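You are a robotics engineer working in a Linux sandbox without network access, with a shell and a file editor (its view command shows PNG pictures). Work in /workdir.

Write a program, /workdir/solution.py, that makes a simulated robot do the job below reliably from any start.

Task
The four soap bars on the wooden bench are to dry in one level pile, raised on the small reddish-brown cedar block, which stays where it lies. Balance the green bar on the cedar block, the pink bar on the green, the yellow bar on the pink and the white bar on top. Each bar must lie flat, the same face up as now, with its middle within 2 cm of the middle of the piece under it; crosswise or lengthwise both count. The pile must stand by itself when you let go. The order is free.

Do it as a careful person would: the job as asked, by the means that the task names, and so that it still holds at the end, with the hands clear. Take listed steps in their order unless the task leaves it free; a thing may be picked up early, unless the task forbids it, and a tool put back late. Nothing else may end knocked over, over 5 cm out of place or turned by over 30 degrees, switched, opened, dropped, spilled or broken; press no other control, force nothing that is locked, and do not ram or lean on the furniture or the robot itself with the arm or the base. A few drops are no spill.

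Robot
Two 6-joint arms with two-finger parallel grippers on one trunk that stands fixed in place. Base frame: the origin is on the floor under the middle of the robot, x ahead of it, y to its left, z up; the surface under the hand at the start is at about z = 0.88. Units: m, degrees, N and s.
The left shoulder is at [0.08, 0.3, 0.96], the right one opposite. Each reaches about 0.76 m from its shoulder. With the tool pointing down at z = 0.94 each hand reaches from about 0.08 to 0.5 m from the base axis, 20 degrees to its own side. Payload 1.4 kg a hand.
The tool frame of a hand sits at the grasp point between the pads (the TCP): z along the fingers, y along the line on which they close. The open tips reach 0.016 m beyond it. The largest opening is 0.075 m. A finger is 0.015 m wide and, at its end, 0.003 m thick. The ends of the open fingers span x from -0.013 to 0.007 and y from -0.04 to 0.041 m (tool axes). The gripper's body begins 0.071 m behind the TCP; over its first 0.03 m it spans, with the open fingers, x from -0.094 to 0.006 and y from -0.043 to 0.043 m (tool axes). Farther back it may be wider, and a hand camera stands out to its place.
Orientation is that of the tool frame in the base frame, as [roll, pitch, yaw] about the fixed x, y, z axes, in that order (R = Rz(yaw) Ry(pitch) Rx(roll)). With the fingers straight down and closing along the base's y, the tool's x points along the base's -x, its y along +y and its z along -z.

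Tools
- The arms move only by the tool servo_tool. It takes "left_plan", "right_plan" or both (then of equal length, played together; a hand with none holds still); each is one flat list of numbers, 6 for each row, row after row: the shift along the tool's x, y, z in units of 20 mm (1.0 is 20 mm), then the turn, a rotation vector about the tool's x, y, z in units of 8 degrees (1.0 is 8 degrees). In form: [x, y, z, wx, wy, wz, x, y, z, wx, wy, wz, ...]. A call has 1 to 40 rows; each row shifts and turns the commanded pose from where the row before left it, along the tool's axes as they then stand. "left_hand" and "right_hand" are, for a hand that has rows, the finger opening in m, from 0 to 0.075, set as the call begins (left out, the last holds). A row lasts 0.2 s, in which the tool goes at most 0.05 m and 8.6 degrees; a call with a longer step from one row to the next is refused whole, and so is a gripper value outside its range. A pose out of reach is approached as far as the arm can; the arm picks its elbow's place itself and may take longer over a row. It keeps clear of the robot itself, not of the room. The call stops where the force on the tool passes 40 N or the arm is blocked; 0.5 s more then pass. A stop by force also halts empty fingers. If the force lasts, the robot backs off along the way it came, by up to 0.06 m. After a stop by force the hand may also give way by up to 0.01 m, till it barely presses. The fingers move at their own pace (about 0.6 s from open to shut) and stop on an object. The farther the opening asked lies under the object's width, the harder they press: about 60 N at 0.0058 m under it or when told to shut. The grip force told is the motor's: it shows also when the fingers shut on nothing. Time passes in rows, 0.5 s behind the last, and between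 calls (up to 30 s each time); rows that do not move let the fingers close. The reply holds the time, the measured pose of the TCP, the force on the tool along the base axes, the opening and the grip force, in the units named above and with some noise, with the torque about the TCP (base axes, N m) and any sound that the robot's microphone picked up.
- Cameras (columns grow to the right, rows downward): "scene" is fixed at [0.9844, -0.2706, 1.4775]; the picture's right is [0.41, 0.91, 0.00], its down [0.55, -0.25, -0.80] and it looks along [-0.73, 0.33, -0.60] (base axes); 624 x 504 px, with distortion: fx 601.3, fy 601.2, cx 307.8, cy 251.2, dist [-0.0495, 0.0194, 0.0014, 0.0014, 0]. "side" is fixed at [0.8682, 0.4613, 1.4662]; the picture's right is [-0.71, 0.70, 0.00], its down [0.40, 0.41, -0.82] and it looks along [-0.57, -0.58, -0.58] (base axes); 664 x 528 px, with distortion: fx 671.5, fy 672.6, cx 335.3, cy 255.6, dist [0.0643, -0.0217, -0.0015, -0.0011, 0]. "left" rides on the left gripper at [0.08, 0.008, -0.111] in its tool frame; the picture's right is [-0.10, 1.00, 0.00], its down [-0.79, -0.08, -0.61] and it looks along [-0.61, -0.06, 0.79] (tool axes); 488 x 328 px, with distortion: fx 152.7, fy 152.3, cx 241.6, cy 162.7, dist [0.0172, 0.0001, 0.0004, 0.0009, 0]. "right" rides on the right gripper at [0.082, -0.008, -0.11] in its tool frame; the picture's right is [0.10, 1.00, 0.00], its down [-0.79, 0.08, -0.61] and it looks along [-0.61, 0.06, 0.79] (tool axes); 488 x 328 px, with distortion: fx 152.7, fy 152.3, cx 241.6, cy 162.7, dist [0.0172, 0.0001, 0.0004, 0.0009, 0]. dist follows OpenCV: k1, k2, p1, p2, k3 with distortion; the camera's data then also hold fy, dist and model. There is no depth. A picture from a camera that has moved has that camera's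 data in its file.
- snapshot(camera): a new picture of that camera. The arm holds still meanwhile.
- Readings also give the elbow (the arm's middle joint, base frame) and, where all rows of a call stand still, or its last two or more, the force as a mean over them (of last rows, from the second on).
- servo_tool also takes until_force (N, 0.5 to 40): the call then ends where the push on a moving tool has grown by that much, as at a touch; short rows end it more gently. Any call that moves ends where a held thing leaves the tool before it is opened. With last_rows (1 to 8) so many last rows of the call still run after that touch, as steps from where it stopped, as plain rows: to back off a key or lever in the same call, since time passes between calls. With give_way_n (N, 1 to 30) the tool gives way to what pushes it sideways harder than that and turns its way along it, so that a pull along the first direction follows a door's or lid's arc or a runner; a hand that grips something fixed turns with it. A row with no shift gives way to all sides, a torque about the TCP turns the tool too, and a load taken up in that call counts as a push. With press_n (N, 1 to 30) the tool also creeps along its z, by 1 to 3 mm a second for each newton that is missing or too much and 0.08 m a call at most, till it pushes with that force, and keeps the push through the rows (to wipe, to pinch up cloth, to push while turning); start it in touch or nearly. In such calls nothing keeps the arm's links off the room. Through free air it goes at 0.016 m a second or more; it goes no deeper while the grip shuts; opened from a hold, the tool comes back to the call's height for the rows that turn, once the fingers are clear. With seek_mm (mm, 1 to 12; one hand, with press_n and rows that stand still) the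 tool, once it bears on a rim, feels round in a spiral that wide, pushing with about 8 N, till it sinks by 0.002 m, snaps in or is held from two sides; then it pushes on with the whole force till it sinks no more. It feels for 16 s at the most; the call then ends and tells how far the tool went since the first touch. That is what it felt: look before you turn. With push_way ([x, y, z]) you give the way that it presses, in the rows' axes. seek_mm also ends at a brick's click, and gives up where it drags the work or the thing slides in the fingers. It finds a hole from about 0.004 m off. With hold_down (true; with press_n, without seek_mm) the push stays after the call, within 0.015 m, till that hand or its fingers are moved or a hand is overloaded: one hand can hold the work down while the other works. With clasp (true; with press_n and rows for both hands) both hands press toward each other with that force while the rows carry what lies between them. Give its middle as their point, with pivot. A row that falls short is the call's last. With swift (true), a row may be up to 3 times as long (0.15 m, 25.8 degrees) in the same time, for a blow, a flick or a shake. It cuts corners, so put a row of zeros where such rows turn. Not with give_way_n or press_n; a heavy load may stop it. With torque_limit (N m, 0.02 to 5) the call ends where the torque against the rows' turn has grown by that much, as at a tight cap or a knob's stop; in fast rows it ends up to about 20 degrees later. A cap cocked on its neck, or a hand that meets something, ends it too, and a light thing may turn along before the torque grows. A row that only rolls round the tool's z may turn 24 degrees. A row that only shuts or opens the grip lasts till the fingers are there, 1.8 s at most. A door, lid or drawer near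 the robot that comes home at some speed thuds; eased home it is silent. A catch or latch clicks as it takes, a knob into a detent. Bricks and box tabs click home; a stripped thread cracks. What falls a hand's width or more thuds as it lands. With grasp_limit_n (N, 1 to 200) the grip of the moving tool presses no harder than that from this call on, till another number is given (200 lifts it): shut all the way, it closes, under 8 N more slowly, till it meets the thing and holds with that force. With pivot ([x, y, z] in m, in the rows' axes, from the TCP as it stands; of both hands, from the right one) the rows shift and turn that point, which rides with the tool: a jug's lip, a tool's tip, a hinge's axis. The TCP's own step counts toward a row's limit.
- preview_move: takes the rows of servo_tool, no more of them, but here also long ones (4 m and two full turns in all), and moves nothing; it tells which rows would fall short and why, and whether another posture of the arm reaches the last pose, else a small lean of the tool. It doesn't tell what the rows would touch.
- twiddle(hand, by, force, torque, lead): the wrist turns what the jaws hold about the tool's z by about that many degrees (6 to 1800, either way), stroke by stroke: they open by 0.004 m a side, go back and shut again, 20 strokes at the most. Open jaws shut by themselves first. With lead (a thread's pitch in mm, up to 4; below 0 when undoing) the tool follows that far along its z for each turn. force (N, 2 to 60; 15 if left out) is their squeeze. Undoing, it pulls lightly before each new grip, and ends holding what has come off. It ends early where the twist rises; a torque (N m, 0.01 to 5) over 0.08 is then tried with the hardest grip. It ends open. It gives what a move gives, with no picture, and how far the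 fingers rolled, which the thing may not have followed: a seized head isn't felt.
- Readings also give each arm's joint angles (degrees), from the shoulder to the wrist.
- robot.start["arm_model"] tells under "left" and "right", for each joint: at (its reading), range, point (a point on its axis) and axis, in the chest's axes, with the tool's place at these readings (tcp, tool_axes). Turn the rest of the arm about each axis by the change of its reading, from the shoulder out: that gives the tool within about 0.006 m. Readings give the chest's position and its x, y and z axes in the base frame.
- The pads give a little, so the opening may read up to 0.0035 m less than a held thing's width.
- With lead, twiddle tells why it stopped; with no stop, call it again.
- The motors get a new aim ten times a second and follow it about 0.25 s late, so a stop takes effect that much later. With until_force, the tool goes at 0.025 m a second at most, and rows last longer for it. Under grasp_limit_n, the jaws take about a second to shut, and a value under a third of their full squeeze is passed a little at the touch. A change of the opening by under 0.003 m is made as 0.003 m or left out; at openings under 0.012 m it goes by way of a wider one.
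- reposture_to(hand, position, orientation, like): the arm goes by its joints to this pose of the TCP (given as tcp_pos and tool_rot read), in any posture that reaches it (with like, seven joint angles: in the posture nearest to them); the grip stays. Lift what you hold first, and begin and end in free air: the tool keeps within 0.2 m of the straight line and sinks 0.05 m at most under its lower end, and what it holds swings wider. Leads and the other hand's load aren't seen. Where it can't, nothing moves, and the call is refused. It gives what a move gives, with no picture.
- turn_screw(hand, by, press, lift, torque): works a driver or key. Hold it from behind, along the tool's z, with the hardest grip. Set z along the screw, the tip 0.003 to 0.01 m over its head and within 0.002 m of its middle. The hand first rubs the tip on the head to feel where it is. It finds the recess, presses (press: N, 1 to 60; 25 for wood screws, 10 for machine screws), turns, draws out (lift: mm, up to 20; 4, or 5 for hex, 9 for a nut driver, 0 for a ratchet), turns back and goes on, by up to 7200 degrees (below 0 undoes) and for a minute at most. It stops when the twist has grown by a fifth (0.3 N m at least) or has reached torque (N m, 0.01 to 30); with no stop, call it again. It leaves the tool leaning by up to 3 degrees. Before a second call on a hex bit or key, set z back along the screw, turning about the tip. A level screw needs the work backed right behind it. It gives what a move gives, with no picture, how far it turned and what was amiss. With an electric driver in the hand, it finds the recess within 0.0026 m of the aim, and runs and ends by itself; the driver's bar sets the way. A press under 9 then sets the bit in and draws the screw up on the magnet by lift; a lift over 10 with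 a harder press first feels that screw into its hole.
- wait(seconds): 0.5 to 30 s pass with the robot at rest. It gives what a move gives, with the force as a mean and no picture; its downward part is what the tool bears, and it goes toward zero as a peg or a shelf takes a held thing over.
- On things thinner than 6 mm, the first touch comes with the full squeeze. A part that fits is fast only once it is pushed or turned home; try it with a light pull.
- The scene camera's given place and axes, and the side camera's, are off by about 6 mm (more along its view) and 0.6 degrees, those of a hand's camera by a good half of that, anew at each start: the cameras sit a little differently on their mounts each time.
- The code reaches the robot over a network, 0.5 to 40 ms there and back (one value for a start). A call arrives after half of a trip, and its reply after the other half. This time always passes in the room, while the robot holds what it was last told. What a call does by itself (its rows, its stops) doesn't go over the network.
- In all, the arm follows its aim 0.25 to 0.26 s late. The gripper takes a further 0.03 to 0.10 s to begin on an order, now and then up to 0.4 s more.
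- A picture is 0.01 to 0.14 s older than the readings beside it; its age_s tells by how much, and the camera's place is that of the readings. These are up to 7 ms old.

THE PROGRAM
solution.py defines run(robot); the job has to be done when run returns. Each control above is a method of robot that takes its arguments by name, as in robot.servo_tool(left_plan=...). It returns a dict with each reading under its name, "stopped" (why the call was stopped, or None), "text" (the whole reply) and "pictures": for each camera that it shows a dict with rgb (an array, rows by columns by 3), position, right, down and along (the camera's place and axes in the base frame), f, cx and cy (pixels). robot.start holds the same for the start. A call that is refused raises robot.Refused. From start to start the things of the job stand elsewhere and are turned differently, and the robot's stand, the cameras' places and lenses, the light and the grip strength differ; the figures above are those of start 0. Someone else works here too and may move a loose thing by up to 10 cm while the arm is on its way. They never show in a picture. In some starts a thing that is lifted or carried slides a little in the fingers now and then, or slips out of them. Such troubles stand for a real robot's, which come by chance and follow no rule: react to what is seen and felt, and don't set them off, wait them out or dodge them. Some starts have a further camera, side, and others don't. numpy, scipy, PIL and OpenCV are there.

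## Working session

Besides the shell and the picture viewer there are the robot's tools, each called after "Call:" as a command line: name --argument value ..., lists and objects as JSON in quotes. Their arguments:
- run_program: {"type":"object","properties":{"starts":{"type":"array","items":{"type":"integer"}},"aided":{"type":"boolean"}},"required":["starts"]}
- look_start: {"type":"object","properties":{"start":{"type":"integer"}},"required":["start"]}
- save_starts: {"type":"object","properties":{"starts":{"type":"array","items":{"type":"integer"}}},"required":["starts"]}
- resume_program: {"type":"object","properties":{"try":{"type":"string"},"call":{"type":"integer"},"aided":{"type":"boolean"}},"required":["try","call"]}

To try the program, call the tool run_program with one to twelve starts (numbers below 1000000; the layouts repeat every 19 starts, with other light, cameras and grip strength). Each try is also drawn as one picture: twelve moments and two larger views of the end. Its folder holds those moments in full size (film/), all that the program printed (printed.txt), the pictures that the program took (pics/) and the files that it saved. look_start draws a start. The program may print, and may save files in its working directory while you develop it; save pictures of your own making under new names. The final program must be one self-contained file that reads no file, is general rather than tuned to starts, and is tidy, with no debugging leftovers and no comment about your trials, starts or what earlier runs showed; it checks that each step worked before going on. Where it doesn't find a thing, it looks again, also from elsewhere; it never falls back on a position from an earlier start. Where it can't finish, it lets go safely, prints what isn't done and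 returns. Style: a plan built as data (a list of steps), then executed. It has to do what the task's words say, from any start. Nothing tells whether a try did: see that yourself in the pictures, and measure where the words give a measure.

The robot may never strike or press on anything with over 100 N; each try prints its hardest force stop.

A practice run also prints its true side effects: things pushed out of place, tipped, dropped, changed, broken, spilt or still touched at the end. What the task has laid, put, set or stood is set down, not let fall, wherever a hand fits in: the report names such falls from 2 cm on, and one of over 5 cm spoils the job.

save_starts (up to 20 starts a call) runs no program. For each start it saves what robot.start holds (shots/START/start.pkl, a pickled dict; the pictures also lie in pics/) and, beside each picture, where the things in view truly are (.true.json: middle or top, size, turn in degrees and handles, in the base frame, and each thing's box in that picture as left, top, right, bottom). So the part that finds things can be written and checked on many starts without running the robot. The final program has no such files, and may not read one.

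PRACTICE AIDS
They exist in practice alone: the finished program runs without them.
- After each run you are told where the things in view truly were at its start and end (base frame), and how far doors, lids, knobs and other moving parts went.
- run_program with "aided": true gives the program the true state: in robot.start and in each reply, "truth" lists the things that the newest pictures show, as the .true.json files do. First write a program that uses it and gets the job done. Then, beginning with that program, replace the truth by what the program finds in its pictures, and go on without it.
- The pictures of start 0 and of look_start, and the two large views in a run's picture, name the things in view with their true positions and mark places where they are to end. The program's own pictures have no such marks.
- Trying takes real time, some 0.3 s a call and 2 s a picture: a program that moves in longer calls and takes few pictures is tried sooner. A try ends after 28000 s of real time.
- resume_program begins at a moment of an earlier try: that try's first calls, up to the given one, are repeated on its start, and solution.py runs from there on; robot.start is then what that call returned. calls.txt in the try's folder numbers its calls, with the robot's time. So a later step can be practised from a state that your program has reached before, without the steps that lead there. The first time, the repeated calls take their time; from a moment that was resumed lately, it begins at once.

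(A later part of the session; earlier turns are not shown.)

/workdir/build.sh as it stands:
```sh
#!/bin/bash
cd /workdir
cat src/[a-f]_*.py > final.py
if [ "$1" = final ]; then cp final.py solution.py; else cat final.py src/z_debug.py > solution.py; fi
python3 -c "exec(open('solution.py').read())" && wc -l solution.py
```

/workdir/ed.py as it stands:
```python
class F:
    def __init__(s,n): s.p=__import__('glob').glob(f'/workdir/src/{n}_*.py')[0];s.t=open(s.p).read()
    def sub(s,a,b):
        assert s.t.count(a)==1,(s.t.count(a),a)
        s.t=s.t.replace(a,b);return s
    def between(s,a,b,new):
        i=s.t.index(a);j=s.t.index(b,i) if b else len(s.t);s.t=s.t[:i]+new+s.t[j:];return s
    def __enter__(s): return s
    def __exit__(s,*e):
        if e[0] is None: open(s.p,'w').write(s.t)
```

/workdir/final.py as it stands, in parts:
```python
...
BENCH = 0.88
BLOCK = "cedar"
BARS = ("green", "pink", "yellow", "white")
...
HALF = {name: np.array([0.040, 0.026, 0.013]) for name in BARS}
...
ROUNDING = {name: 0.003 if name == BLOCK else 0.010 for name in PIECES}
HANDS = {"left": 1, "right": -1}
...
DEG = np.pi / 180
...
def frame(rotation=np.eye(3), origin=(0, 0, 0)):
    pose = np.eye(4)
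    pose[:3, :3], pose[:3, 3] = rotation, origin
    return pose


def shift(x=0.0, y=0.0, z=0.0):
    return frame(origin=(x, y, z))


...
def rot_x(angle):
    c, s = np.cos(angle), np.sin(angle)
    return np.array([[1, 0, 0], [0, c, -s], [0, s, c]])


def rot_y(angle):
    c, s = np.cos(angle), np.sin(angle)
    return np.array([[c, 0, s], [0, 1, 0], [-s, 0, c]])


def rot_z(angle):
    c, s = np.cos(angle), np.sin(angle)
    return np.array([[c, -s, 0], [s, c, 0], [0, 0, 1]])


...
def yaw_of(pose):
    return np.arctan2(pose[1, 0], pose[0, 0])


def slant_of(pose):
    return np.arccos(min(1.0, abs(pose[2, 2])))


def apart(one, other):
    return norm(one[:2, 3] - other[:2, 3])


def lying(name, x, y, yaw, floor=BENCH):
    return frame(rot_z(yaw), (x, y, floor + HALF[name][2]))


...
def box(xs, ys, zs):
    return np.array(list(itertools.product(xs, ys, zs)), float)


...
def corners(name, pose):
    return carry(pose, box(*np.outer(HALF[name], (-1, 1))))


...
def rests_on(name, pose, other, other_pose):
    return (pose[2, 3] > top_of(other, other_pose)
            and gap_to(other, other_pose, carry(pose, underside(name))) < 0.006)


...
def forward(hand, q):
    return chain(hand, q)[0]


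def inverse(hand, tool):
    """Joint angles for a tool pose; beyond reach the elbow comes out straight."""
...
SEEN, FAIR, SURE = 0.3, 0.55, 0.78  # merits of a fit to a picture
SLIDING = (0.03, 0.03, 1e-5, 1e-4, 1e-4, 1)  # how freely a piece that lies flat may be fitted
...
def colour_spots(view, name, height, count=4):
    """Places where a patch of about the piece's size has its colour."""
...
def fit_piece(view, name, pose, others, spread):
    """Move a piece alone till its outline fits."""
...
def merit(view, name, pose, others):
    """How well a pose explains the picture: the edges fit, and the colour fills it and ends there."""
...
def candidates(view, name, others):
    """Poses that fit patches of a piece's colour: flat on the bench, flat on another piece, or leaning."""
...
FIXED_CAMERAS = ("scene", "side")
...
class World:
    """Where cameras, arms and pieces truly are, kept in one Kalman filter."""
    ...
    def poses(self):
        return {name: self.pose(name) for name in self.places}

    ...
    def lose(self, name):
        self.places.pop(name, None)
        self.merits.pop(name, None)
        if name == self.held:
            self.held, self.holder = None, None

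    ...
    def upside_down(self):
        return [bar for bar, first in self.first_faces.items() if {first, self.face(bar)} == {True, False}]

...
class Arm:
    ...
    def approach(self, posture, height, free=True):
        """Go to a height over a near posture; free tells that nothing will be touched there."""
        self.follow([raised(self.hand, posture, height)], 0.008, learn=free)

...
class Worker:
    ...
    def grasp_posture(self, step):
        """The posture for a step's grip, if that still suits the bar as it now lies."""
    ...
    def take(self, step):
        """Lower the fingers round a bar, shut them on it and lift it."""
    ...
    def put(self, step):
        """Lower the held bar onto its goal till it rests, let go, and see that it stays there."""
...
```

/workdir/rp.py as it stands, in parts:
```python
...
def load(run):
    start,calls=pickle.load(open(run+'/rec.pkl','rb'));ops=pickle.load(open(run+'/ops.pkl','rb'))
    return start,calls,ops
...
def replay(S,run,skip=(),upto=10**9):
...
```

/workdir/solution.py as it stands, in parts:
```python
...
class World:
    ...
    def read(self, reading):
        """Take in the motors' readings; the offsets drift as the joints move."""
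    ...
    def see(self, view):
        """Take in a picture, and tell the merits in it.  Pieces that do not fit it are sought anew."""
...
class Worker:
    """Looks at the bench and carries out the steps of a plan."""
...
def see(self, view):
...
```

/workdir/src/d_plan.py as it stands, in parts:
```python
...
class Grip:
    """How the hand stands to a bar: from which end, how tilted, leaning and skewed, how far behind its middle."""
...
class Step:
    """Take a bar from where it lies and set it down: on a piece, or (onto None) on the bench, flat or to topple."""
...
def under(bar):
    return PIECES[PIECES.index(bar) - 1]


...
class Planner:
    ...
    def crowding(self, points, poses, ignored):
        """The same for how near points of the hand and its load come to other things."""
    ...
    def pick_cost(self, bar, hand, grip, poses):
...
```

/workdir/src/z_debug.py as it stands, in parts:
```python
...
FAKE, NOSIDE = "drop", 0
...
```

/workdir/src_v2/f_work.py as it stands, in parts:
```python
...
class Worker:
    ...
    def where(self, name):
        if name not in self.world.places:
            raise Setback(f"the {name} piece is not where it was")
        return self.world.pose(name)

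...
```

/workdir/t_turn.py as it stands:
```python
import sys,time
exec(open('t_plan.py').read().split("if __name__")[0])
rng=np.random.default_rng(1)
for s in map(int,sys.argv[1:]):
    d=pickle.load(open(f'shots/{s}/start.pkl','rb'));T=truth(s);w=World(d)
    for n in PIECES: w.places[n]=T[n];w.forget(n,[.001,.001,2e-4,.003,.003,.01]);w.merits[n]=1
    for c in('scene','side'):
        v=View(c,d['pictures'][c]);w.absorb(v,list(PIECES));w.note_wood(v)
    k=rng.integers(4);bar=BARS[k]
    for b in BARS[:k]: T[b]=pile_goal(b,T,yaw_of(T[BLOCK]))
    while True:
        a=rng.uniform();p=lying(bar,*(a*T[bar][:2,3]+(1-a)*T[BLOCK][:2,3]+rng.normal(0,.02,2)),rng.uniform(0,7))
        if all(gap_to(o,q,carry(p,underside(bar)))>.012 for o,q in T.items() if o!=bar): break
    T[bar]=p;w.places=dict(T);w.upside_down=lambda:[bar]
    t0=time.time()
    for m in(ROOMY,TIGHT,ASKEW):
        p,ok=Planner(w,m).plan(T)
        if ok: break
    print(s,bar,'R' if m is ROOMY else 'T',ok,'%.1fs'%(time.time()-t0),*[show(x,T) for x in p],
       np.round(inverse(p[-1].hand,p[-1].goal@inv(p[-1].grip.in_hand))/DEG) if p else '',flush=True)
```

View /workdir/m.png

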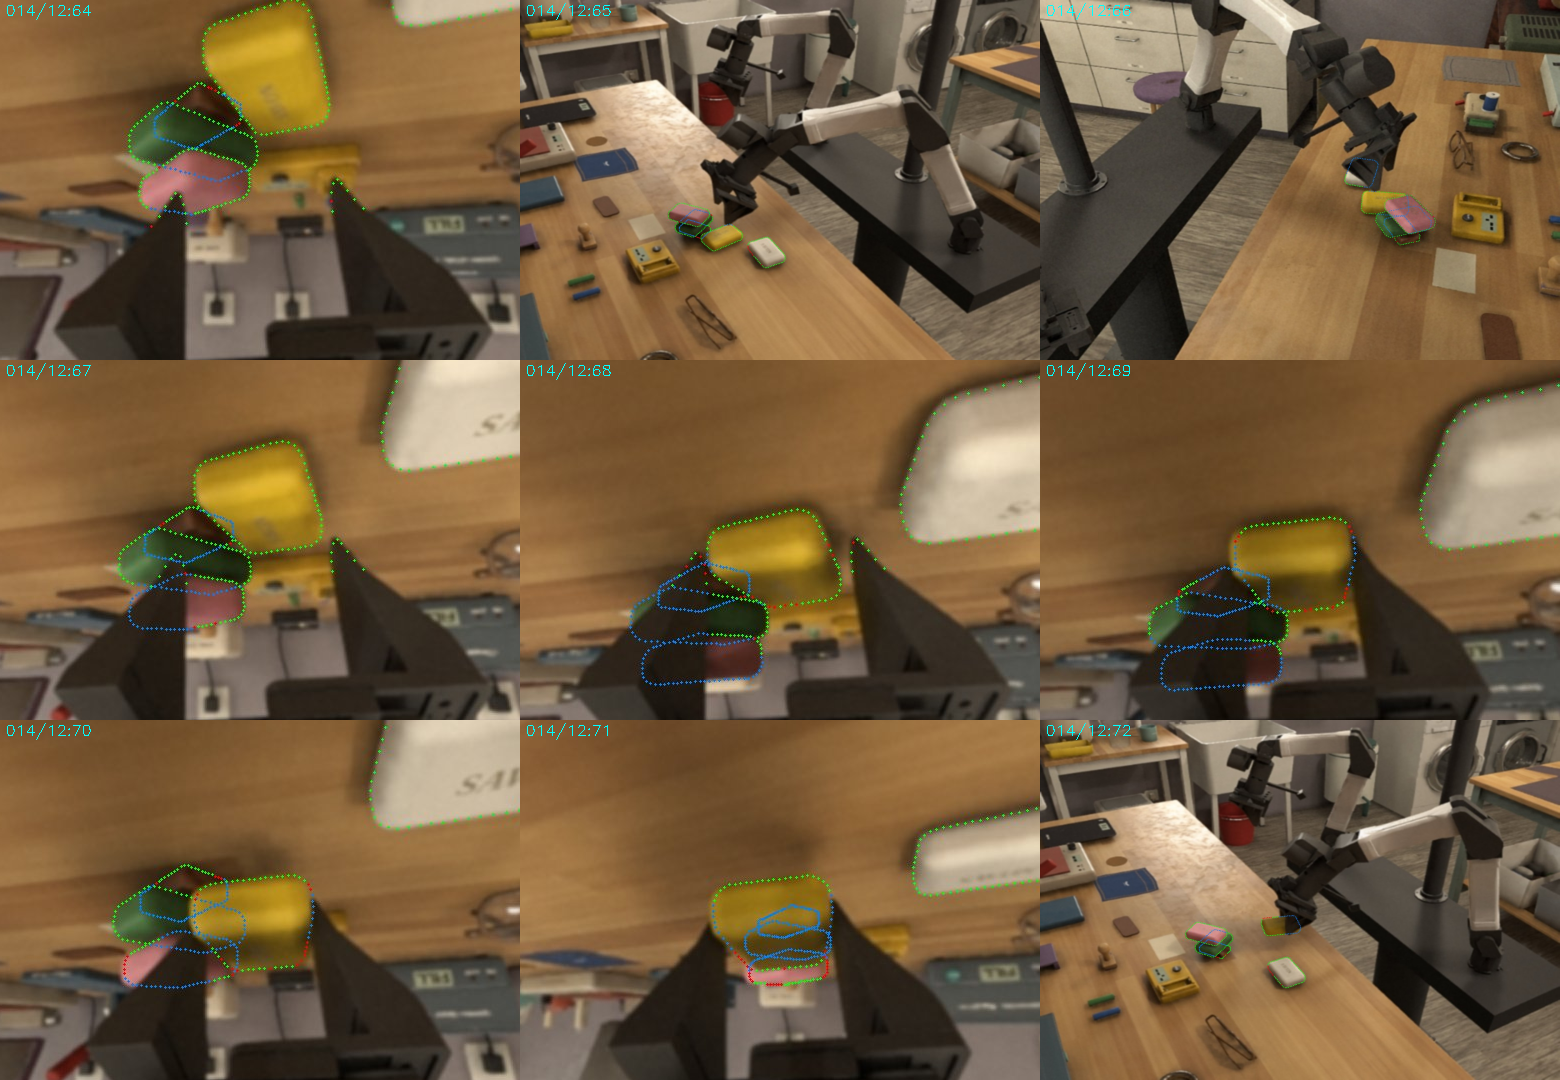

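```bash
cd /workdir; python3 - <<'E'
from ed import F
with F('a') as a:
    a.sub('''def top_of(name, pose):
    return pose[2, 3] + HALF[name][2]


def lowest_of(name, pose):
    return pose[2, 3] - np.abs(pose[2, :3]) @ (HALF[name] - ROUNDING[name]) - ROUNDING[name]
''','''def lowest_of(name, pose):
    return pose[2, 3] - np.abs(pose[2, :3]) @ (HALF[name] - ROUNDING[name]) - ROUNDING[name]


def top_of(name, pose):
    return pose[2, 3] + HALF[name][np.abs(pose[2, :3]).argmax()]


def on_bench(name, pose):
    return shift(z=BENCH - lowest_of(name, pose)) @ pose


def stands(pose):
    """Whether a piece is on an edge or an end."""
    return slant_of(pose) > 50 * DEG
''')
with F('b') as b:
    b.sub('''SLIDING = (0.03, 0.03, 1e-5, 1e-4, 1e-4, 1)  # how freely a piece that lies flat may be fitted
''','')
    b.sub('''def filling(view''','''def slid(view, name, pose, others):
    """The best fit that sliding and turning a piece on its support gives."""
    up = np.arange(3) == np.abs(pose[2, :3]).argmax()
    return fit_piece(view, name, pose, others, np.r_[np.where(up, 1e-5, 0.03), np.where(up, 1, 1e-4)])


def filling(view''')
    b.sub('''    """Whether a piece can lie there: in no other one, and flat on the bench or borne by a piece."""''',
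          '''    """Whether a piece can rest there: in no other one, and square on the bench or borne by a piece."""''')
    b.sub('''    if slant_of(pose) < 5 * DEG and lowest_of(name, pose) < BENCH + 0.004:''','''    if np.abs(pose[2, :3]).max() > np.cos(5 * DEG) and lowest_of(name, pose) < BENCH + 0.004:''')
    b.between('def candidates(',None,'''def candidates(view, name, others, handled):
    """Poses that fit patches of a piece's colour: flat on the bench or a piece, leaning or, once handled, standing."""
    def best_turn(pose):
        fits = [slid(view, name, frame(rot_z(yaw * DEG) @ pose[:3, :3], pose[:3, 3]), others) for yaw in (0, 45, 90, 135)]
        return max(fits, key=lambda fit: merit(view, name, fit, others))

    for other, place in others.items() if name in BARS else ():
        seed = lying(name, *place[:2, 3], 0, top_of(other, place))
        if filling(view, name, seed, {}) > 0.3:
            yield best_turn(seed)
    for x, y in colour_spots(view, name, BENCH + HALF[name][2]):
        flat = best_turn(lying(name, x, y, 0))
        yield flat
        if name == BLOCK or merit(view, name, flat, others) > SURE:
            continue
        if any(apart(flat, place) < 0.08 for place in others.values()):
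            tipped = leaning(view, name, flat, others)
            if 8 * DEG < slant_of(tipped) < 45 * DEG:
                yield tipped
        for stance in (rot_x(90 * DEG), rot_y(90 * DEG)) if handled else ():
            yield best_turn(along_sight(view, name, frame(stance, (x, y, BENCH + HALF[name][2]))))
''')
    b.between('def leaning(','def candidates(','''def along_sight(view, name, pose):
    """A pose moved along the line of sight till the piece just touches the bench."""
    ray = pose[:3, 3] - view.pose[:3, 3]
    return shift(*ray * (BENCH - lowest_of(name, pose)) / min(ray[2], -0.02)) @ pose


def leaning(view, name, pose, others):
    """The best fit near a pose of a piece that touches the bench but need not lie flat."""
    for _ in range(2):
        pose = along_sight(view, name, fit_piece(view, name, pose, others, (0.02, 0.02, 0.005, 0.3, 0.3, 0.4)))
    return pose


''')
    b.sub('''        fits = [slid(view, name, frame(rot_z(yaw * DEG) @ pose[:3, :3], pose[:3, 3]), others) for yaw in (0, 45, 90, 135)]
        return max(fits, key=lambda fit: merit(view, name, fit, others))
''','''        turned = (frame(rot_z(yaw * DEG) @ pose[:3, :3], pose[:3, 3]) for yaw in (0, 45, 90, 135))
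        return max((slid(view, name, seed, others) for seed in turned), key=lambda fit: merit(view, name, fit, others))
''')
with F('c') as c:
    c.sub('''        options = list(candidates(view, name, others))''','''        options = list(candidates(view, name, others, name in self.first_faces))''')
    c.sub('''fit_piece(view, name, self.places[name], others, SLIDING)''','''slid(view, name, self.places[name], others)''')
with F('d') as d:
    d.sub("105 * DEG","116 * DEG")
    d.sub("back=0.018, opening","back=0.025, opening")
    d.sub('''    """Take a bar from where it lies and set it down: on a piece, or (onto None) on the bench, flat or to topple."""
    bar: str
''','''    """One thing to do with a bar: "pile" it, "shift" it on the bench, "turn" it over, or "push" it off its edge."""
    action: str
    bar: str
''')
    d.sub('''    onto: str = None
    cost: float = 0.0
''','''    cost: float = 0.0

    @property
    def onto(self):
        return under(self.bar) if self.action == "pile" else None
''')
    d.sub('''SPOTS = box(''','''PUSHING_GRIPS = [Grip(*choice) for choice in itertools.product((0, 180), (0, 15, 30, 45), (0,), (0, -25, 25))]
SPOTS = box(''')
    d.sub('''def piled(poses''','''def tool_at(bar, pose, grip):
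    """The tool's pose for a grip: round a lying bar, or astride the top of a standing one."""
    if stands(pose):
        pose = frame(rot_z(np.arctan2(pose[0, 2], -pose[1, 2])), (*pose[:2, 3], top_of(bar, pose) - 0.005))
    return pose @ grip.on_bar


def piled(poses''')
    d.sub('''        tool = poses[bar] @ grip.on_bar
''','''        tool = tool_at(bar, poses[bar], grip)
''')
    d.sub('''Step(bar, hand, grip, poses[bar], goal, under(bar), best)''','''Step("pile", bar, hand, grip, poses[bar], goal, best)''')
    d.sub('''            goal = shift(z=BENCH - lowest_of(bar, goal)) @ goal
''','''            goal = on_bench(bar, goal)
''')
    d.sub('''Step(bar, hand, grip, poses[bar], goal, None, cost)''','''Step("turn", bar, hand, grip, poses[bar], goal, cost)''')
    d.sub('''Step(bar, hand, grip, poses[bar], goal)''','''Step("shift", bar, hand, grip, poses[bar], goal)''')
    d.sub('''    def onward(self, bar, poses):
        return self''','''    def to_flat(self, bar, poses):
        """A step in which an open finger pushes a standing bar over to where there is room, or None."""
        steps, height = [], top_of(bar, poses[bar]) - BENCH
        for grip, hand, side in itertools.product(PUSHING_GRIPS, HANDS, (1, -1)):
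            goal = poses[bar] @ shift(z=side * PUSH)
            landing = np.vstack([corners(bar, poses[bar] @ shift(z=side * way)) for way in np.linspace(0.026, height, 4)])
            cost = (self.pick_cost(bar, hand, grip, poses) + self.pick_cost(bar, hand, grip, {**poses, bar: goal})
                    + min(20, self.crowding(landing, poses, [bar])))
            steps += [Step("push", bar, hand, grip, poses[bar], goal, cost)] * bool(cost < np.inf)
        return min(steps, key=lambda step: step.cost, default=None)

    def onward(self, bar, poses):
        if stands(poses[bar]):
            return self.to_flat(bar, poses)
        return self''')
    d.sub('''            landing = np.vstack([corners(bar, poses[bar] @ shift(z=side * way)) for way in np.linspace(0.026, height, 4)])
''','''            landing = np.vstack([corners(bar, poses[bar] @ shift(z=side * way)) for way in (0.026, height)])
''')
    d.sub('''            steps += [Step("push", bar, hand, grip, poses[bar], goal, cost)] * bool(cost < np.inf)
''','''            if cost < np.inf:
                steps.append(Step("push", bar, hand, grip, poses[bar], goal, cost))
''')
    d.sub('''TOPPLING =''','''PUSH = 0.052  # how far the open hand moves aside to push over the bar between its fingers
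TOPPLING =''')
    d.sub('''        if any(rests_on(name, pose, bar, poses[bar]) for name, pose in poses.items() if name != bar):''',
          '''        if stands(poses[bar]) or any(rests_on(name, pose, bar, poses[bar]) for name, pose in poses.items()):''')
    d.sub('''or up to one that turns a bar over; and''','''or up to one that rights a bar; and''')
    d.sub('''            if step.onto is None:
                break''','''            if step.action != "pile":
                break''')
with F('f') as f:
    f.sub('''        return inverse(step.hand, pose @ step.grip.on_bar)''','''        return inverse(step.hand, tool_at(step.bar, pose, step.grip))''')
    f.sub('''        upside_down = step.bar in self.world.upside_down()
        if upside_down and step.onto or not upside_down and slant_of(step.goal) > 45 * DEG:
''','''        if step.action == ("pile" if step.bar in self.world.upside_down() else "turn"):
''')
    f.sub('''        if slant_of(goal) > 45 * DEG:
''','''        if stands(goal):
''')
    f.sub('''    def unload(self):''','''    def push(self, step):
        """Lower the open fingers astride a standing bar and move them aside, so that it lies down."""
        arm, posture = self.arms[step.hand], self.grasp_posture(step)
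        arm.approach(posture, 0, free=False)
        aside = shift(*(step.goal - step.start)[:2, 3]) @ forward(step.hand, posture)
        self.world.lose(step.bar)
        arm.approach(inverse(step.hand, aside), 0, free=False)

    def unload(self):''')
    f.sub('''replace(step, goal=lying(step.bar, *step.start[:2, 3], yaw_of(step.start)), onto=None)''',
          '''replace(step, action="shift", goal=lying(step.bar, *step.start[:2, 3], yaw_of(step.start)))''')
    f.sub('''                self.take(self.step)
                self.put(self.step)
''','''                for act in (self.push,) if self.step.action == "push" else (self.take, self.put):
                    act(self.step)
''')
with F('z') as z:
    z.sub('''"^" if s.onto else ">")''','''"^" if s.onto else ">" + s.action[0])''')
    z.sub('''    if NOSIDE:''','''    if "resume" in FAKE:
        pics = {c: robot.snapshot(camera=c)["pictures"][c] for c in FIXED_CAMERAS}; robot.start["pictures"] = pics
        _init = World.__init__
        def init(self, start): _init(self, start); self.first_faces = {b: True for b in BARS}
        World.__init__ = init
    if NOSIDE:''')
    z.sub('FAKE, NOSIDE = "drop", 0','FAKE, NOSIDE = "resume", 0')
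    z.sub('"survey", "take")','"survey", "take", "push")')
    z.sub('''                for k, v in vars(new).items(): object''','''                for k, v in vars(new).items(): object''')
E
./build.sh; timeout 500 python3 t_turn.py $(seq 0 18) | cut -c1-150; grep -n "" runs/014_start37/calls.txt | sed -n '92,97p;120,126p' | cut -c1-110;  grep -n -A8 "FAKE DROP" runs/014_start24/log.txt runs/013_start33/log.txt | grep "#" | cut -c1-100
```

```text
1728 solution.py
0 pink R True 0.2s pL[50 b25]>(0.46,0.23,-120) [-37.  39.  94.  63. -65.  73.]
1 yellow R True 0.2s yR[50 b25]>(0.47,-0.11,-45) [ 50.  46.  81.  64.  65. -78.]
2 pink R True 3.7s pR[25 b-12]>(0.54,-0.24,29) pR[50 b25]>(0.49,-0.25,74) [-19.  39.  92.  57. -66.  80.]
3 pink T False 52.0s 
4 pink R True 0.2s pR[50 b25]>(0.46,-0.28,-104) [-25.  39.  93.  68. -64.  67.]
5 yellow R True 4.3s yL[25]>(0.45,0.09,14) yL[50 b25]>(0.44,0.11,44) [-53.  44.  85.  69. -65.  70.]
6 white R True 0.3s wR[50 b25]>(0.42,-0.19,-90) [-12.  38.  97.  70. -63.  63.]
7 white R True 4.9s wR[45 l-5]>(0.54,0.12,-150) wL[50 b25]>(0.48,0.15,90) [  6.  46.  82.  66.  65. -75.]
8 white R True 0.2s wL[50 b25]>(0.49,0.25,-75) [ 19.  39.  92.  57.  66. -80.]
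9 white R True 0.2s wL[50 b25]>(0.44,0.11,44) [-53.  44.  85.  69. -65.  70.]
10 pink R True 4.1s pL[25]>(0.54,0.15,-45) pL[50 b25]>(0.48,0.15,-90) [  6.  46.  82.  66.  65. -75.]
11 green R True 3.6s gR[45 s8]>(0.54,-0.15,135) gL[50 b25]>(0.49,0.28,105) [ 23.  44.  85.  68.  65. -71.]
12 green R True 0.2s gL[50 b25]>(0.46,0.25,105) [ 21.  35. 100.  57.  65. -77.]
13 yellow R True 5.8s yR[15 l5 b-12]>(0.48,-0.09,0) yL[50 b25]>(0.49,0.28,-75) [ 23.  44.  85.  68.  65. -71.]
14 pink R True 5.6s pL[25]>(0.51,0.12,90) pL[50 b25]>(0.48,0.15,90) [  6.  46.  82.  66.  65. -75.]
15 yellow R True 0.2s yR[50 b25]>(0.47,-0.11,-45) [ 50.  46.  81.  64.  65. -78.]
16 white R True 0.2s wL[50 b25]>(0.49,0.23,-120) [-35.  42.  88.  61. -66.  79.]
17 pink R True 3.0s pL[25]>(0.51,0.30,-135) pL[50 b25]>(0.49,0.28,105) [ 23.  44.  85.  68.  65. -71.]
18 pink R True 4.4s pL[35]>(0.54,0.15,-14) pL[50 b25]>(0.49,0.28,-75) [ 23.  44.  85.  68.  65. -71.]
92:92 121.8 s servo_tool
93:93 127.9 s servo_tool
94:94 128.0 s snapshot
95:95 128.4 s snapshot
96:96 136.2 s servo_tool
97:97 136.2 s snapshot
120:120 164.3 s servo_tool
121:121 165.2 s servo_tool
122:122 170.2 s servo_tool
123:123 170.2 s snapshot
124:124 170.7 s snapshot
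125:125 171.2 s snapshot
126:126 171.8 s snapshot
runs/014_start24/log.txt-193-#148 FREE_HANDS
runs/013_start33/log.txt-111-#85 FREE_HANDS
```

```bash
cd /workdir; python3 - <<'E'
from ed import F
with F('d') as d:
    d.sub("goal, poses, []) < 0.3:","goal, poses, []) < 0.7:")
E
./build.sh; timeout 500 python3 t_turn.py 0 1 2 3 4 5 6 7| cut -c1-150; grep -m1 -n -A6 "#148 FREE" runs/014_start24/log.txt | grep "#"; grep -m1 -n -A6 "#85 FREE" runs/013_start33/log.txt | grep "#"
```

```text
1728 solution.py
0 pink R True 0.2s pL[50 b25]>(0.49,0.23,-120) [-35.  42.  88.  61. -66.  79.]
1 yellow R True 0.2s yR[50 b25]>(0.53,-0.08,-45) [ 47.  59.  56.  69.  66. -85.]
2 pink R True 3.9s pR[25 b-12]>(0.54,-0.24,29) pR[50 b25]>(0.52,-0.25,74) [-18.  44.  83.  58. -66.  83.]
3 pink T True 4.5s pL[35 b15 n]>(0.54,0.18,0) pL[50 b25]>(0.55,0.22,-75) [ 13.  46.  81.  49.  66. -95.]
4 pink R True 0.2s pR[50 b25]>(0.50,-0.11,135) [ 47.  48.  77.  60.  66. -85.]
5 yellow R True 4.4s yL[25]>(0.45,0.09,14) yL[50 b25]>(0.44,0.11,44) [-53.  44.  85.  69. -65.  70.]
6 white R True 0.3s wR[50 b25]>(0.44,0.02,150) [ 62.  53.  67.  65.  66. -84.]
7 white R True 4.4s wR[45 l-5]>(0.54,0.12,-150) wL[50 b25]>(0.54,0.09,90) [ -2.  54.  66.  56.  66. -94.]
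193:#148 FREE_HANDS
197-#151 SURVEY
111:#85 FREE_HANDS
115-#88 SURVEY
```

Call:
resume_program --try "014_start37" --call 93

```text
start 37: the program ran to its end; ended at 650 s after 267 calls; force stops 0; side effects: soap tipped; soap was dropped, not set down; picture: runs/015_start37/film.png
truly, at the start (base frame, m): soap bar middle [0.5, -0.137, 0.893], turned -180.0 degrees; cedar block middle [0.471, 0.035, 0.888], turned 54.0 degrees; soap bar middle [0.572, 0.09, 0.893], turned 90.0 degrees; soap bar middle [0.359, -0.064, 0.893], turned -180.0 degrees; soap bar middle [0.382, 0.276, 0.893], turned 90.0 degrees; folded glasses middle [0.657, 0.33, 0.901], turned -80.0 degrees; denim pocket middle [0.664, -0.367, 0.881], its own corners [[0.737, -0.446, 0.881], [0.741, -0.299, 0.881], [0.594, -0.291, 0.883], [0.59, -0.438, 0.881]], 100% lying open; iron-on patch middle [0.652, -0.52, 0.881], turned -82.0 degrees; rechargeable battery middle [0.687, 0.454, 0.901], turned -90.0 degrees; rechargeable battery middle [0.687, 0.47, 0.901], turned -90.0 degrees; battery tester test button middle [0.669, 0.09, 0.903], slid to -0.0 (shut 0.0, open 0.003); battery tester middle [0.687, 0.11, 0.896], turned -90.0 degrees; bobbin winder power switch middle [0.639, 0.575, 0.897], turned to -0.0 degrees (shut 0.0, open 50.0); leather tab middle [0.717, -0.15, 0.882], turned -85.0 degrees; thread spool middle [0.699, 0.505, 0.942], turned 90.0 degrees; bobbin winder middle [0.687, 0.521, 0.922], turned -90.0 degrees
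truly, at the end (base frame, m): 
truly, parts that move: battery tester test button slides from 0 (shut) to 3 (open) mm: -0 at the start, -0 to -0 on the way, -0 at the end; bobbin winder power switch turns from 0 (shut) to 50 (open) degrees: -0 at the start, -0 to -0 on the way, -0 at the end; ultrasonic cleaner start button slides from 0 (shut) to 3 (open) mm: -0 at the start, -0 to -0 on the way, -0 at the end
Setback: the green bar does not lie as planned.
Setback: the fingers did not get round the green bar.
Setback: the fingers did not get round the green bar.
Setback: the fingers did not get round the green bar.
Setback: the green bar is not to be seen under the hand.
Setback: the green bar is not to be seen under the hand.
Setback: the green bar is not to be seen under the hand.
Setback: the green bar is not to be seen under the hand.
Not in place on the pile: green, pink, yellow, white.
```

View /workdir/runs/015_start37/film.png

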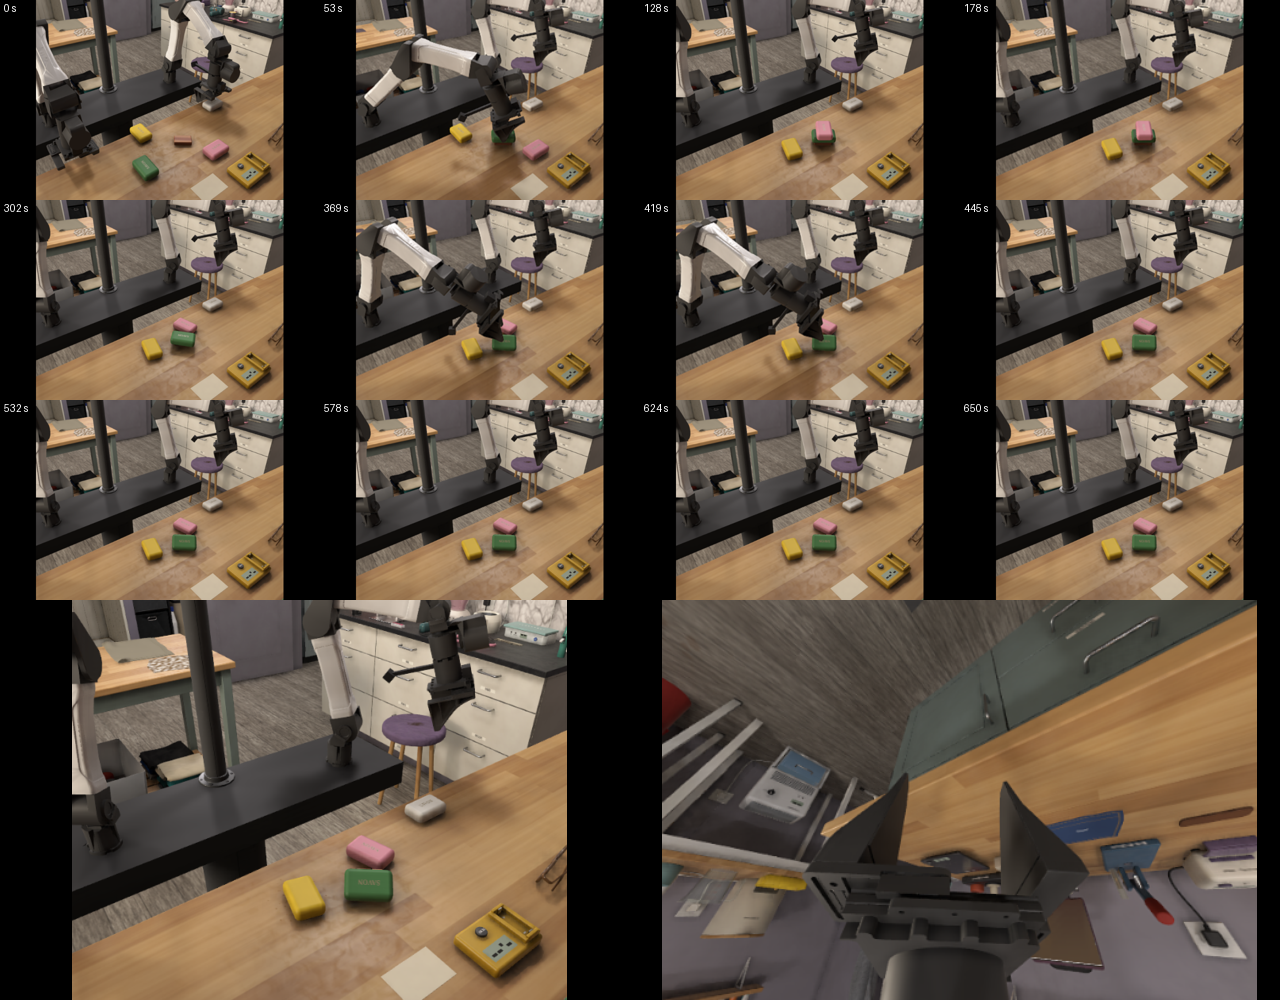

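```bash
cd /workdir; grep -E "see|PLAN|SETB|state|#" runs/015_start37/log.txt | cut -c1-200 | head -50
```

```text
#0 GET_READY
  see v001 scene t=0 y1.00 w0.77 NO-cedar NO-green NO-pink NEW-yellow[459.3 -74.8 893. ] NEW-white[673.9 -32.7 893. ] faces g p y- w
  see v002 side t=0 y1.00 w1.00 c0.64 NEW-cedar[ 719.5 -130.2  888. ] NO-green NO-pink NEW-yellow[451.6 -70.8 893. ] NEW-white[386.3 281.  893. ] faces g p y- w+
  see v003 scene t=138 y1.00 w0.76 NO-green NO-pink faces g p y-- w+
  see v004 side t=138 y1.00 w1.00 c0.64 NO-green NO-pink faces g p y--- w++
#6 LOOK_FROM left (0.42, 0.14, -25, 15)
  see v005 left t=144 y0.98 p0.71 dtool [ 2.3  8.9 -3.9] NO-green NEW-pink[487.3  27.7 917.1] faces g p y---? w++
#8 LOOK_FROM right (0.42, 0.14, -25, 15)
  see v006 right t=154 y1.00 p0.80 dtool [-0.3 -3.4 -3.7] NO-green NEW-pink[495.  111.3 893. ] faces g p? y--?- w++
  state y[449.8 -74.7 893. ]/-16 w[385.5 276.8 893. ]/90 c[ 717.1 -135.   888. ]/95 p[495.  111.3 893. ]/58
#11 FREE_HANDS
#13 SURVEY
  see v007 scene t=161 y1.00 w0.79 p0.00 NO-green faces g p? y-?-- w+++
  see v008 side t=161 y1.00 w1.00 c0.64 p0.00 NO-green faces g p? y?--- w++++
  see v009 scene t=161 y1.00 w0.75 p0.00 NO-green faces g p? y---- w++++
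  see v010 side t=161 y1.00 w1.00 c0.64 p0.00 NO-green faces g p? y---- w++++
  see v011 scene t=161 y1.00 w0.75 p0.00 NO-green faces g p? y---- w++++
  see v012 side t=161 y1.00 w1.00 c0.64 p0.00 NO-green faces g p? y---- w++++
#19 LOOK_FROM left (0.42, 0.14, -25, 15)
  see v013 left t=172 y0.99 p0.72 dtool [-0.   1.1 -0.6] NO-green NEW-pink[484.7  30.7 919. ] faces g p y---? w++++
#21 LOOK_FROM right (0.42, 0.14, -25, 15)
  see v014 right t=182 y1.00 p0.85 dtool [ 0.3  0.2 -0.2] NO-green NEW-pink[494.4 110.5 893. ] faces g p? y--?- w++++
#24 LOOK_FROM left (0.36, 0.28, 0, 10)
  see v015 left t=191 w1.00 p0.00 dtool [-0.2 -2.6  0.5] NO-green faces g p? y--?- w++++
#27 LOOK_FROM right (0.36, 0.28, 0, 10)
  see v016 right t=198 y1.00 dtool [0.1 3.5 2.2] NO-green faces g p? y-?-? w++++
#30 LOOK_FROM left (0.5, 0.05, -20, 30)
  see v017 left t=207 y1.00 p0.00 dtool [-1.2  3.5  0.2] NO-green faces g p? y?-?- w++++
#33 LOOK_FROM right (0.5, 0.05, -20, 30)
  see v018 right t=220 p0.07 dtool [ 5.2 -9.2 -6.1] NO-green faces g p? y?-?- w++++
#36 LOOK_FROM left (0.36, 0.05, -50, 10)
  see v019 left t=233 y1.00 p0.00 dtool [1.8 2.7 0.7] NEW-green[480.1  11.1 905.6] faces g p? y-?-? w++++
#39 LOOK_FROM right (0.36, 0.05, -50, 10)
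  see v020 right t=244 y1.00 p0.94 dtool [ 0.4 -1.8  1.8] NEW-green[475.2  14.3 913.4] NEW-pink[467.4  25.3 944.5] faces g p? y?-?- w++++
PLAN pL25>s gL30>p
#42 HOVER_TO_TAKE ('pink', 'left', (0, 25, 0, 0, 0, 0.075), None)
  see v021 left t=258 y0.90 p0.48 dtool [-0.7 -7.3 -3.4] NEW-pink[466.3  33.9 944.5] faces g p? y-?-- w++++
  see v022 scene t=258 y0.98 w0.77 p0.02 faces g p? y?--- w++++
  see v023 side t=258 y1.00 w0.98 c0.64 faces g p? y---- w++++
  see v024 left t=262 y1.00 p0.03 dtool [-0.9 -0.1  0.8] faces g p? y---- w++++
#49 TAKE ('pink', 'left', (0, 25, 0, 0, 0, 0.075), None)
  see v025 left t=265 y0.95 p0.07 dtool [0.2 0.  2. ] faces g p? y---? w++++
  see v026 left t=269 y0.95 p0.83 g0.76 dtool [-0.3  0.6  0.8] NEW-green[486.   31.6 893. ] held [467.4  35.2 938.3] slant 2.1 inhand [-1.8  0.5 17.3] faces g p? y--?? w++++
  see v027 left t=271 y1.00 p0.75 g0.56 dtool [-0.5  0.5 -1.2] held [464.9  37.3 974.2] slant 2.0 inhand [-1.9  0.4 17.7] faces g p? y-??? w++++
#55 PUT ('pink', 'left', (0, 25, 0, 0, 0, 0.075), None)
  see v028 left t=275 y1.00 w0.93 p0.78 g0.05 dtool [-0.4  1.3 -0.8] held [421.5  88.4 943.4] slant 7.5 inhand [-2.3  0.3 18. ] faces g p? y???- w++++
  see v029 scene t=275 y1.00 w0.77 p0.07 g0.98 NEW-green[458.2  50.4 893. ] held [422.   88.3 943. ] slant 7.5 inhand [-2.4  0.2 18.5] faces g+ p? y??-- w++++
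  see v030 side t=275 y0.99 c0.64 g0.89 NEW-green[478.4  46.5 893. ] held [423.   88.1 942.5] slant 7.8 inhand [-2.9 -0.  19.3] faces g+ p? y?--- w++++
  see v031 left t=280 y0.93 w0.89 p0.82 dtool [0.4 0.9 2.4] held [434.8  83.4 929.2] slant 7.2 inhand [-3.3 -0.1 19.7] faces g+ p? y---- w+++?
  see v032 left t=282 y0.93 w0.90 p0.49 dtool [-0.5 -0.7 -0.2] held [424.5  88.2 900.8] slant 1.6 inhand [-3.4 -0.2 19.9] faces g+ p? y---- w++?+
```

```bash
cd /workdir; cat > mkres.py <<'E'
"""mkres.py RUN CALL: append the belief at that call to solution.py (dev only)"""
import sys,rp,final as S,pickle,zlib,base64,numpy as np,os
run,call='runs/'+sys.argv[1],int(sys.argv[2]);cache=f'state_{sys.argv[1]}_{call}.txt'
if not os.path.exists(cache):
    start,calls,ops=rp.load(run)
    n=2+sum(c[0]=='snapshot' for c in calls[:call])
    for i,w,v in rp.replay(S,run,upto=n): w.see(v)
    print({k:np.round(p[:3,3],3) for k,p in w.places.items()},w.first_faces)
    open(cache,'w').write(base64.b85encode(zlib.compress(pickle.dumps(vars(w)))).decode())
open('solution.py','a').write('_STATE = %r\n'%open(cache).read())
E
python3 - <<'E'
from ed import F
with F('z') as z:
    z.between('''        _init = World.__init__''','''    if NOSIDE:''','''        import zlib, base64
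        def ready(self):
            vars(self.world).update(pickle.loads(zlib.decompress(base64.b85decode(_STATE)))); self.world.read(robot.start)
            self.parked = set(HANDS); self.step = 0
        Worker.get_ready = ready
''')
E
./build.sh; python3 mkres.py 014_start24 151; python3 mkres.py 013_start33 88;  python3 mkres.py 014_start37 122; ./build.sh; python3 mkres.py 014_start37 93; wc solution.py
```

```text
1730 solution.py
{'cedar': array([ 0.526, -0.025,  0.888]), 'pink': array([ 0.526, -0.026,  0.935]), 'yellow': array([ 0.525, -0.026,  0.961]), 'green': array([ 0.526, -0.025,  0.909])} {'green': np.True_, 'pink': np.True_, 'yellow': np.True_, 'white': np.True_}
{'cedar': array([ 0.551, -0.03 ,  0.888]), 'green': array([ 0.551, -0.03 ,  0.909]), 'pink': array([ 0.55 , -0.031,  0.935]), 'white': array([0.441, 0.019, 0.893])} {'green': np.True_, 'pink': np.True_, 'yellow': np.True_}
{'cedar': array([0.466, 0.037, 0.888]), 'green': array([0.466, 0.038, 0.909]), 'pink': array([0.468, 0.036, 0.935]), 'white': array([0.376, 0.277, 0.893])} {'green': np.True_, 'pink': np.True_, 'yellow': np.True_}
1730 solution.py
{'cedar': array([0.466, 0.035, 0.888]), 'green': array([0.467, 0.035, 0.909]), 'pink': array([0.469, 0.034, 0.935]), 'white': array([0.376, 0.275, 0.893])} {'green': np.True_, 'pink': np.True_, 'yellow': np.True_}
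  1731  10232 491877 solution.py
```

Call:
resume_program --try "014_start37" --call 93

```text
start 37: the program ran to its end; ended at 242 s after 91 calls; force stops 0; side effects: none; picture: runs/016_start37/film.png
truly, at the start (base frame, m): soap bar middle [0.5, -0.137, 0.893], turned -180.0 degrees; cedar block middle [0.471, 0.035, 0.888], turned 54.0 degrees; soap bar middle [0.572, 0.09, 0.893], turned 90.0 degrees; soap bar middle [0.359, -0.064, 0.893], turned -180.0 degrees; soap bar middle [0.382, 0.276, 0.893], turned 90.0 degrees; folded glasses middle [0.657, 0.33, 0.901], turned -80.0 degrees; denim pocket middle [0.664, -0.367, 0.881], its own corners [[0.737, -0.446, 0.881], [0.741, -0.299, 0.881], [0.594, -0.291, 0.883], [0.59, -0.438, 0.881]], 100% lying open; iron-on patch middle [0.652, -0.52, 0.881], turned -82.0 degrees; rechargeable battery middle [0.687, 0.454, 0.901], turned -90.0 degrees; rechargeable battery middle [0.687, 0.47, 0.901], turned -90.0 degrees; battery tester test button middle [0.669, 0.09, 0.903], slid to -0.0 (shut 0.0, open 0.003); battery tester middle [0.687, 0.11, 0.896], turned -90.0 degrees; bobbin winder power switch middle [0.639, 0.575, 0.897], turned to -0.0 degrees (shut 0.0, open 50.0); leather tab middle [0.717, -0.15, 0.882], turned -85.0 degrees; thread spool middle [0.699, 0.505, 0.942], turned 90.0 degrees; bobbin winder middle [0.687, 0.521, 0.922], turned -90.0 degrees
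truly, at the end (base frame, m): soap bar middle [0.472, 0.036, 0.909], turned -125.0 degrees; cedar block middle [0.471, 0.035, 0.888], turned 54.0 degrees; soap bar middle [0.474, 0.034, 0.935], turned 145.0 degrees; soap bar middle [0.473, 0.033, 0.961], turned 144.0 degrees; soap bar middle [0.473, 0.033, 0.987], turned 145.0 degrees; bobbin winder power switch middle [0.639, 0.575, 0.897], turned to -0.0 degrees (shut 0.0, open 50.0); folded glasses middle [0.657, 0.33, 0.901], turned -80.0 degrees; iron-on patch middle [0.652, -0.52, 0.881], turned -82.0 degrees; denim pocket middle [0.664, -0.367, 0.881], its own corners [[0.737, -0.446, 0.881], [0.741, -0.299, 0.881], [0.594, -0.291, 0.883], [0.59, -0.438, 0.881]], 100% lying open
truly, parts that move: battery tester test button slides from 0 (shut) to 3 (open) mm: -0 at the start, -0 to -0 on the way, -0 at the end; bobbin winder power switch turns from 0 (shut) to 50 (open) degrees: -0 at the start, -0 to -0 on the way, -0 at the end; battery drawer slides from 0 (shut) to 520 (open) mm: 0 at the start, 0 to 0 on the way, 0 at the end; bobbin winder spindle turns from 0 (shut) to 360 (open) degrees: -0 at the start, -0 to -0 on the way, -0 at the end
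The four bars stand on the block.
```

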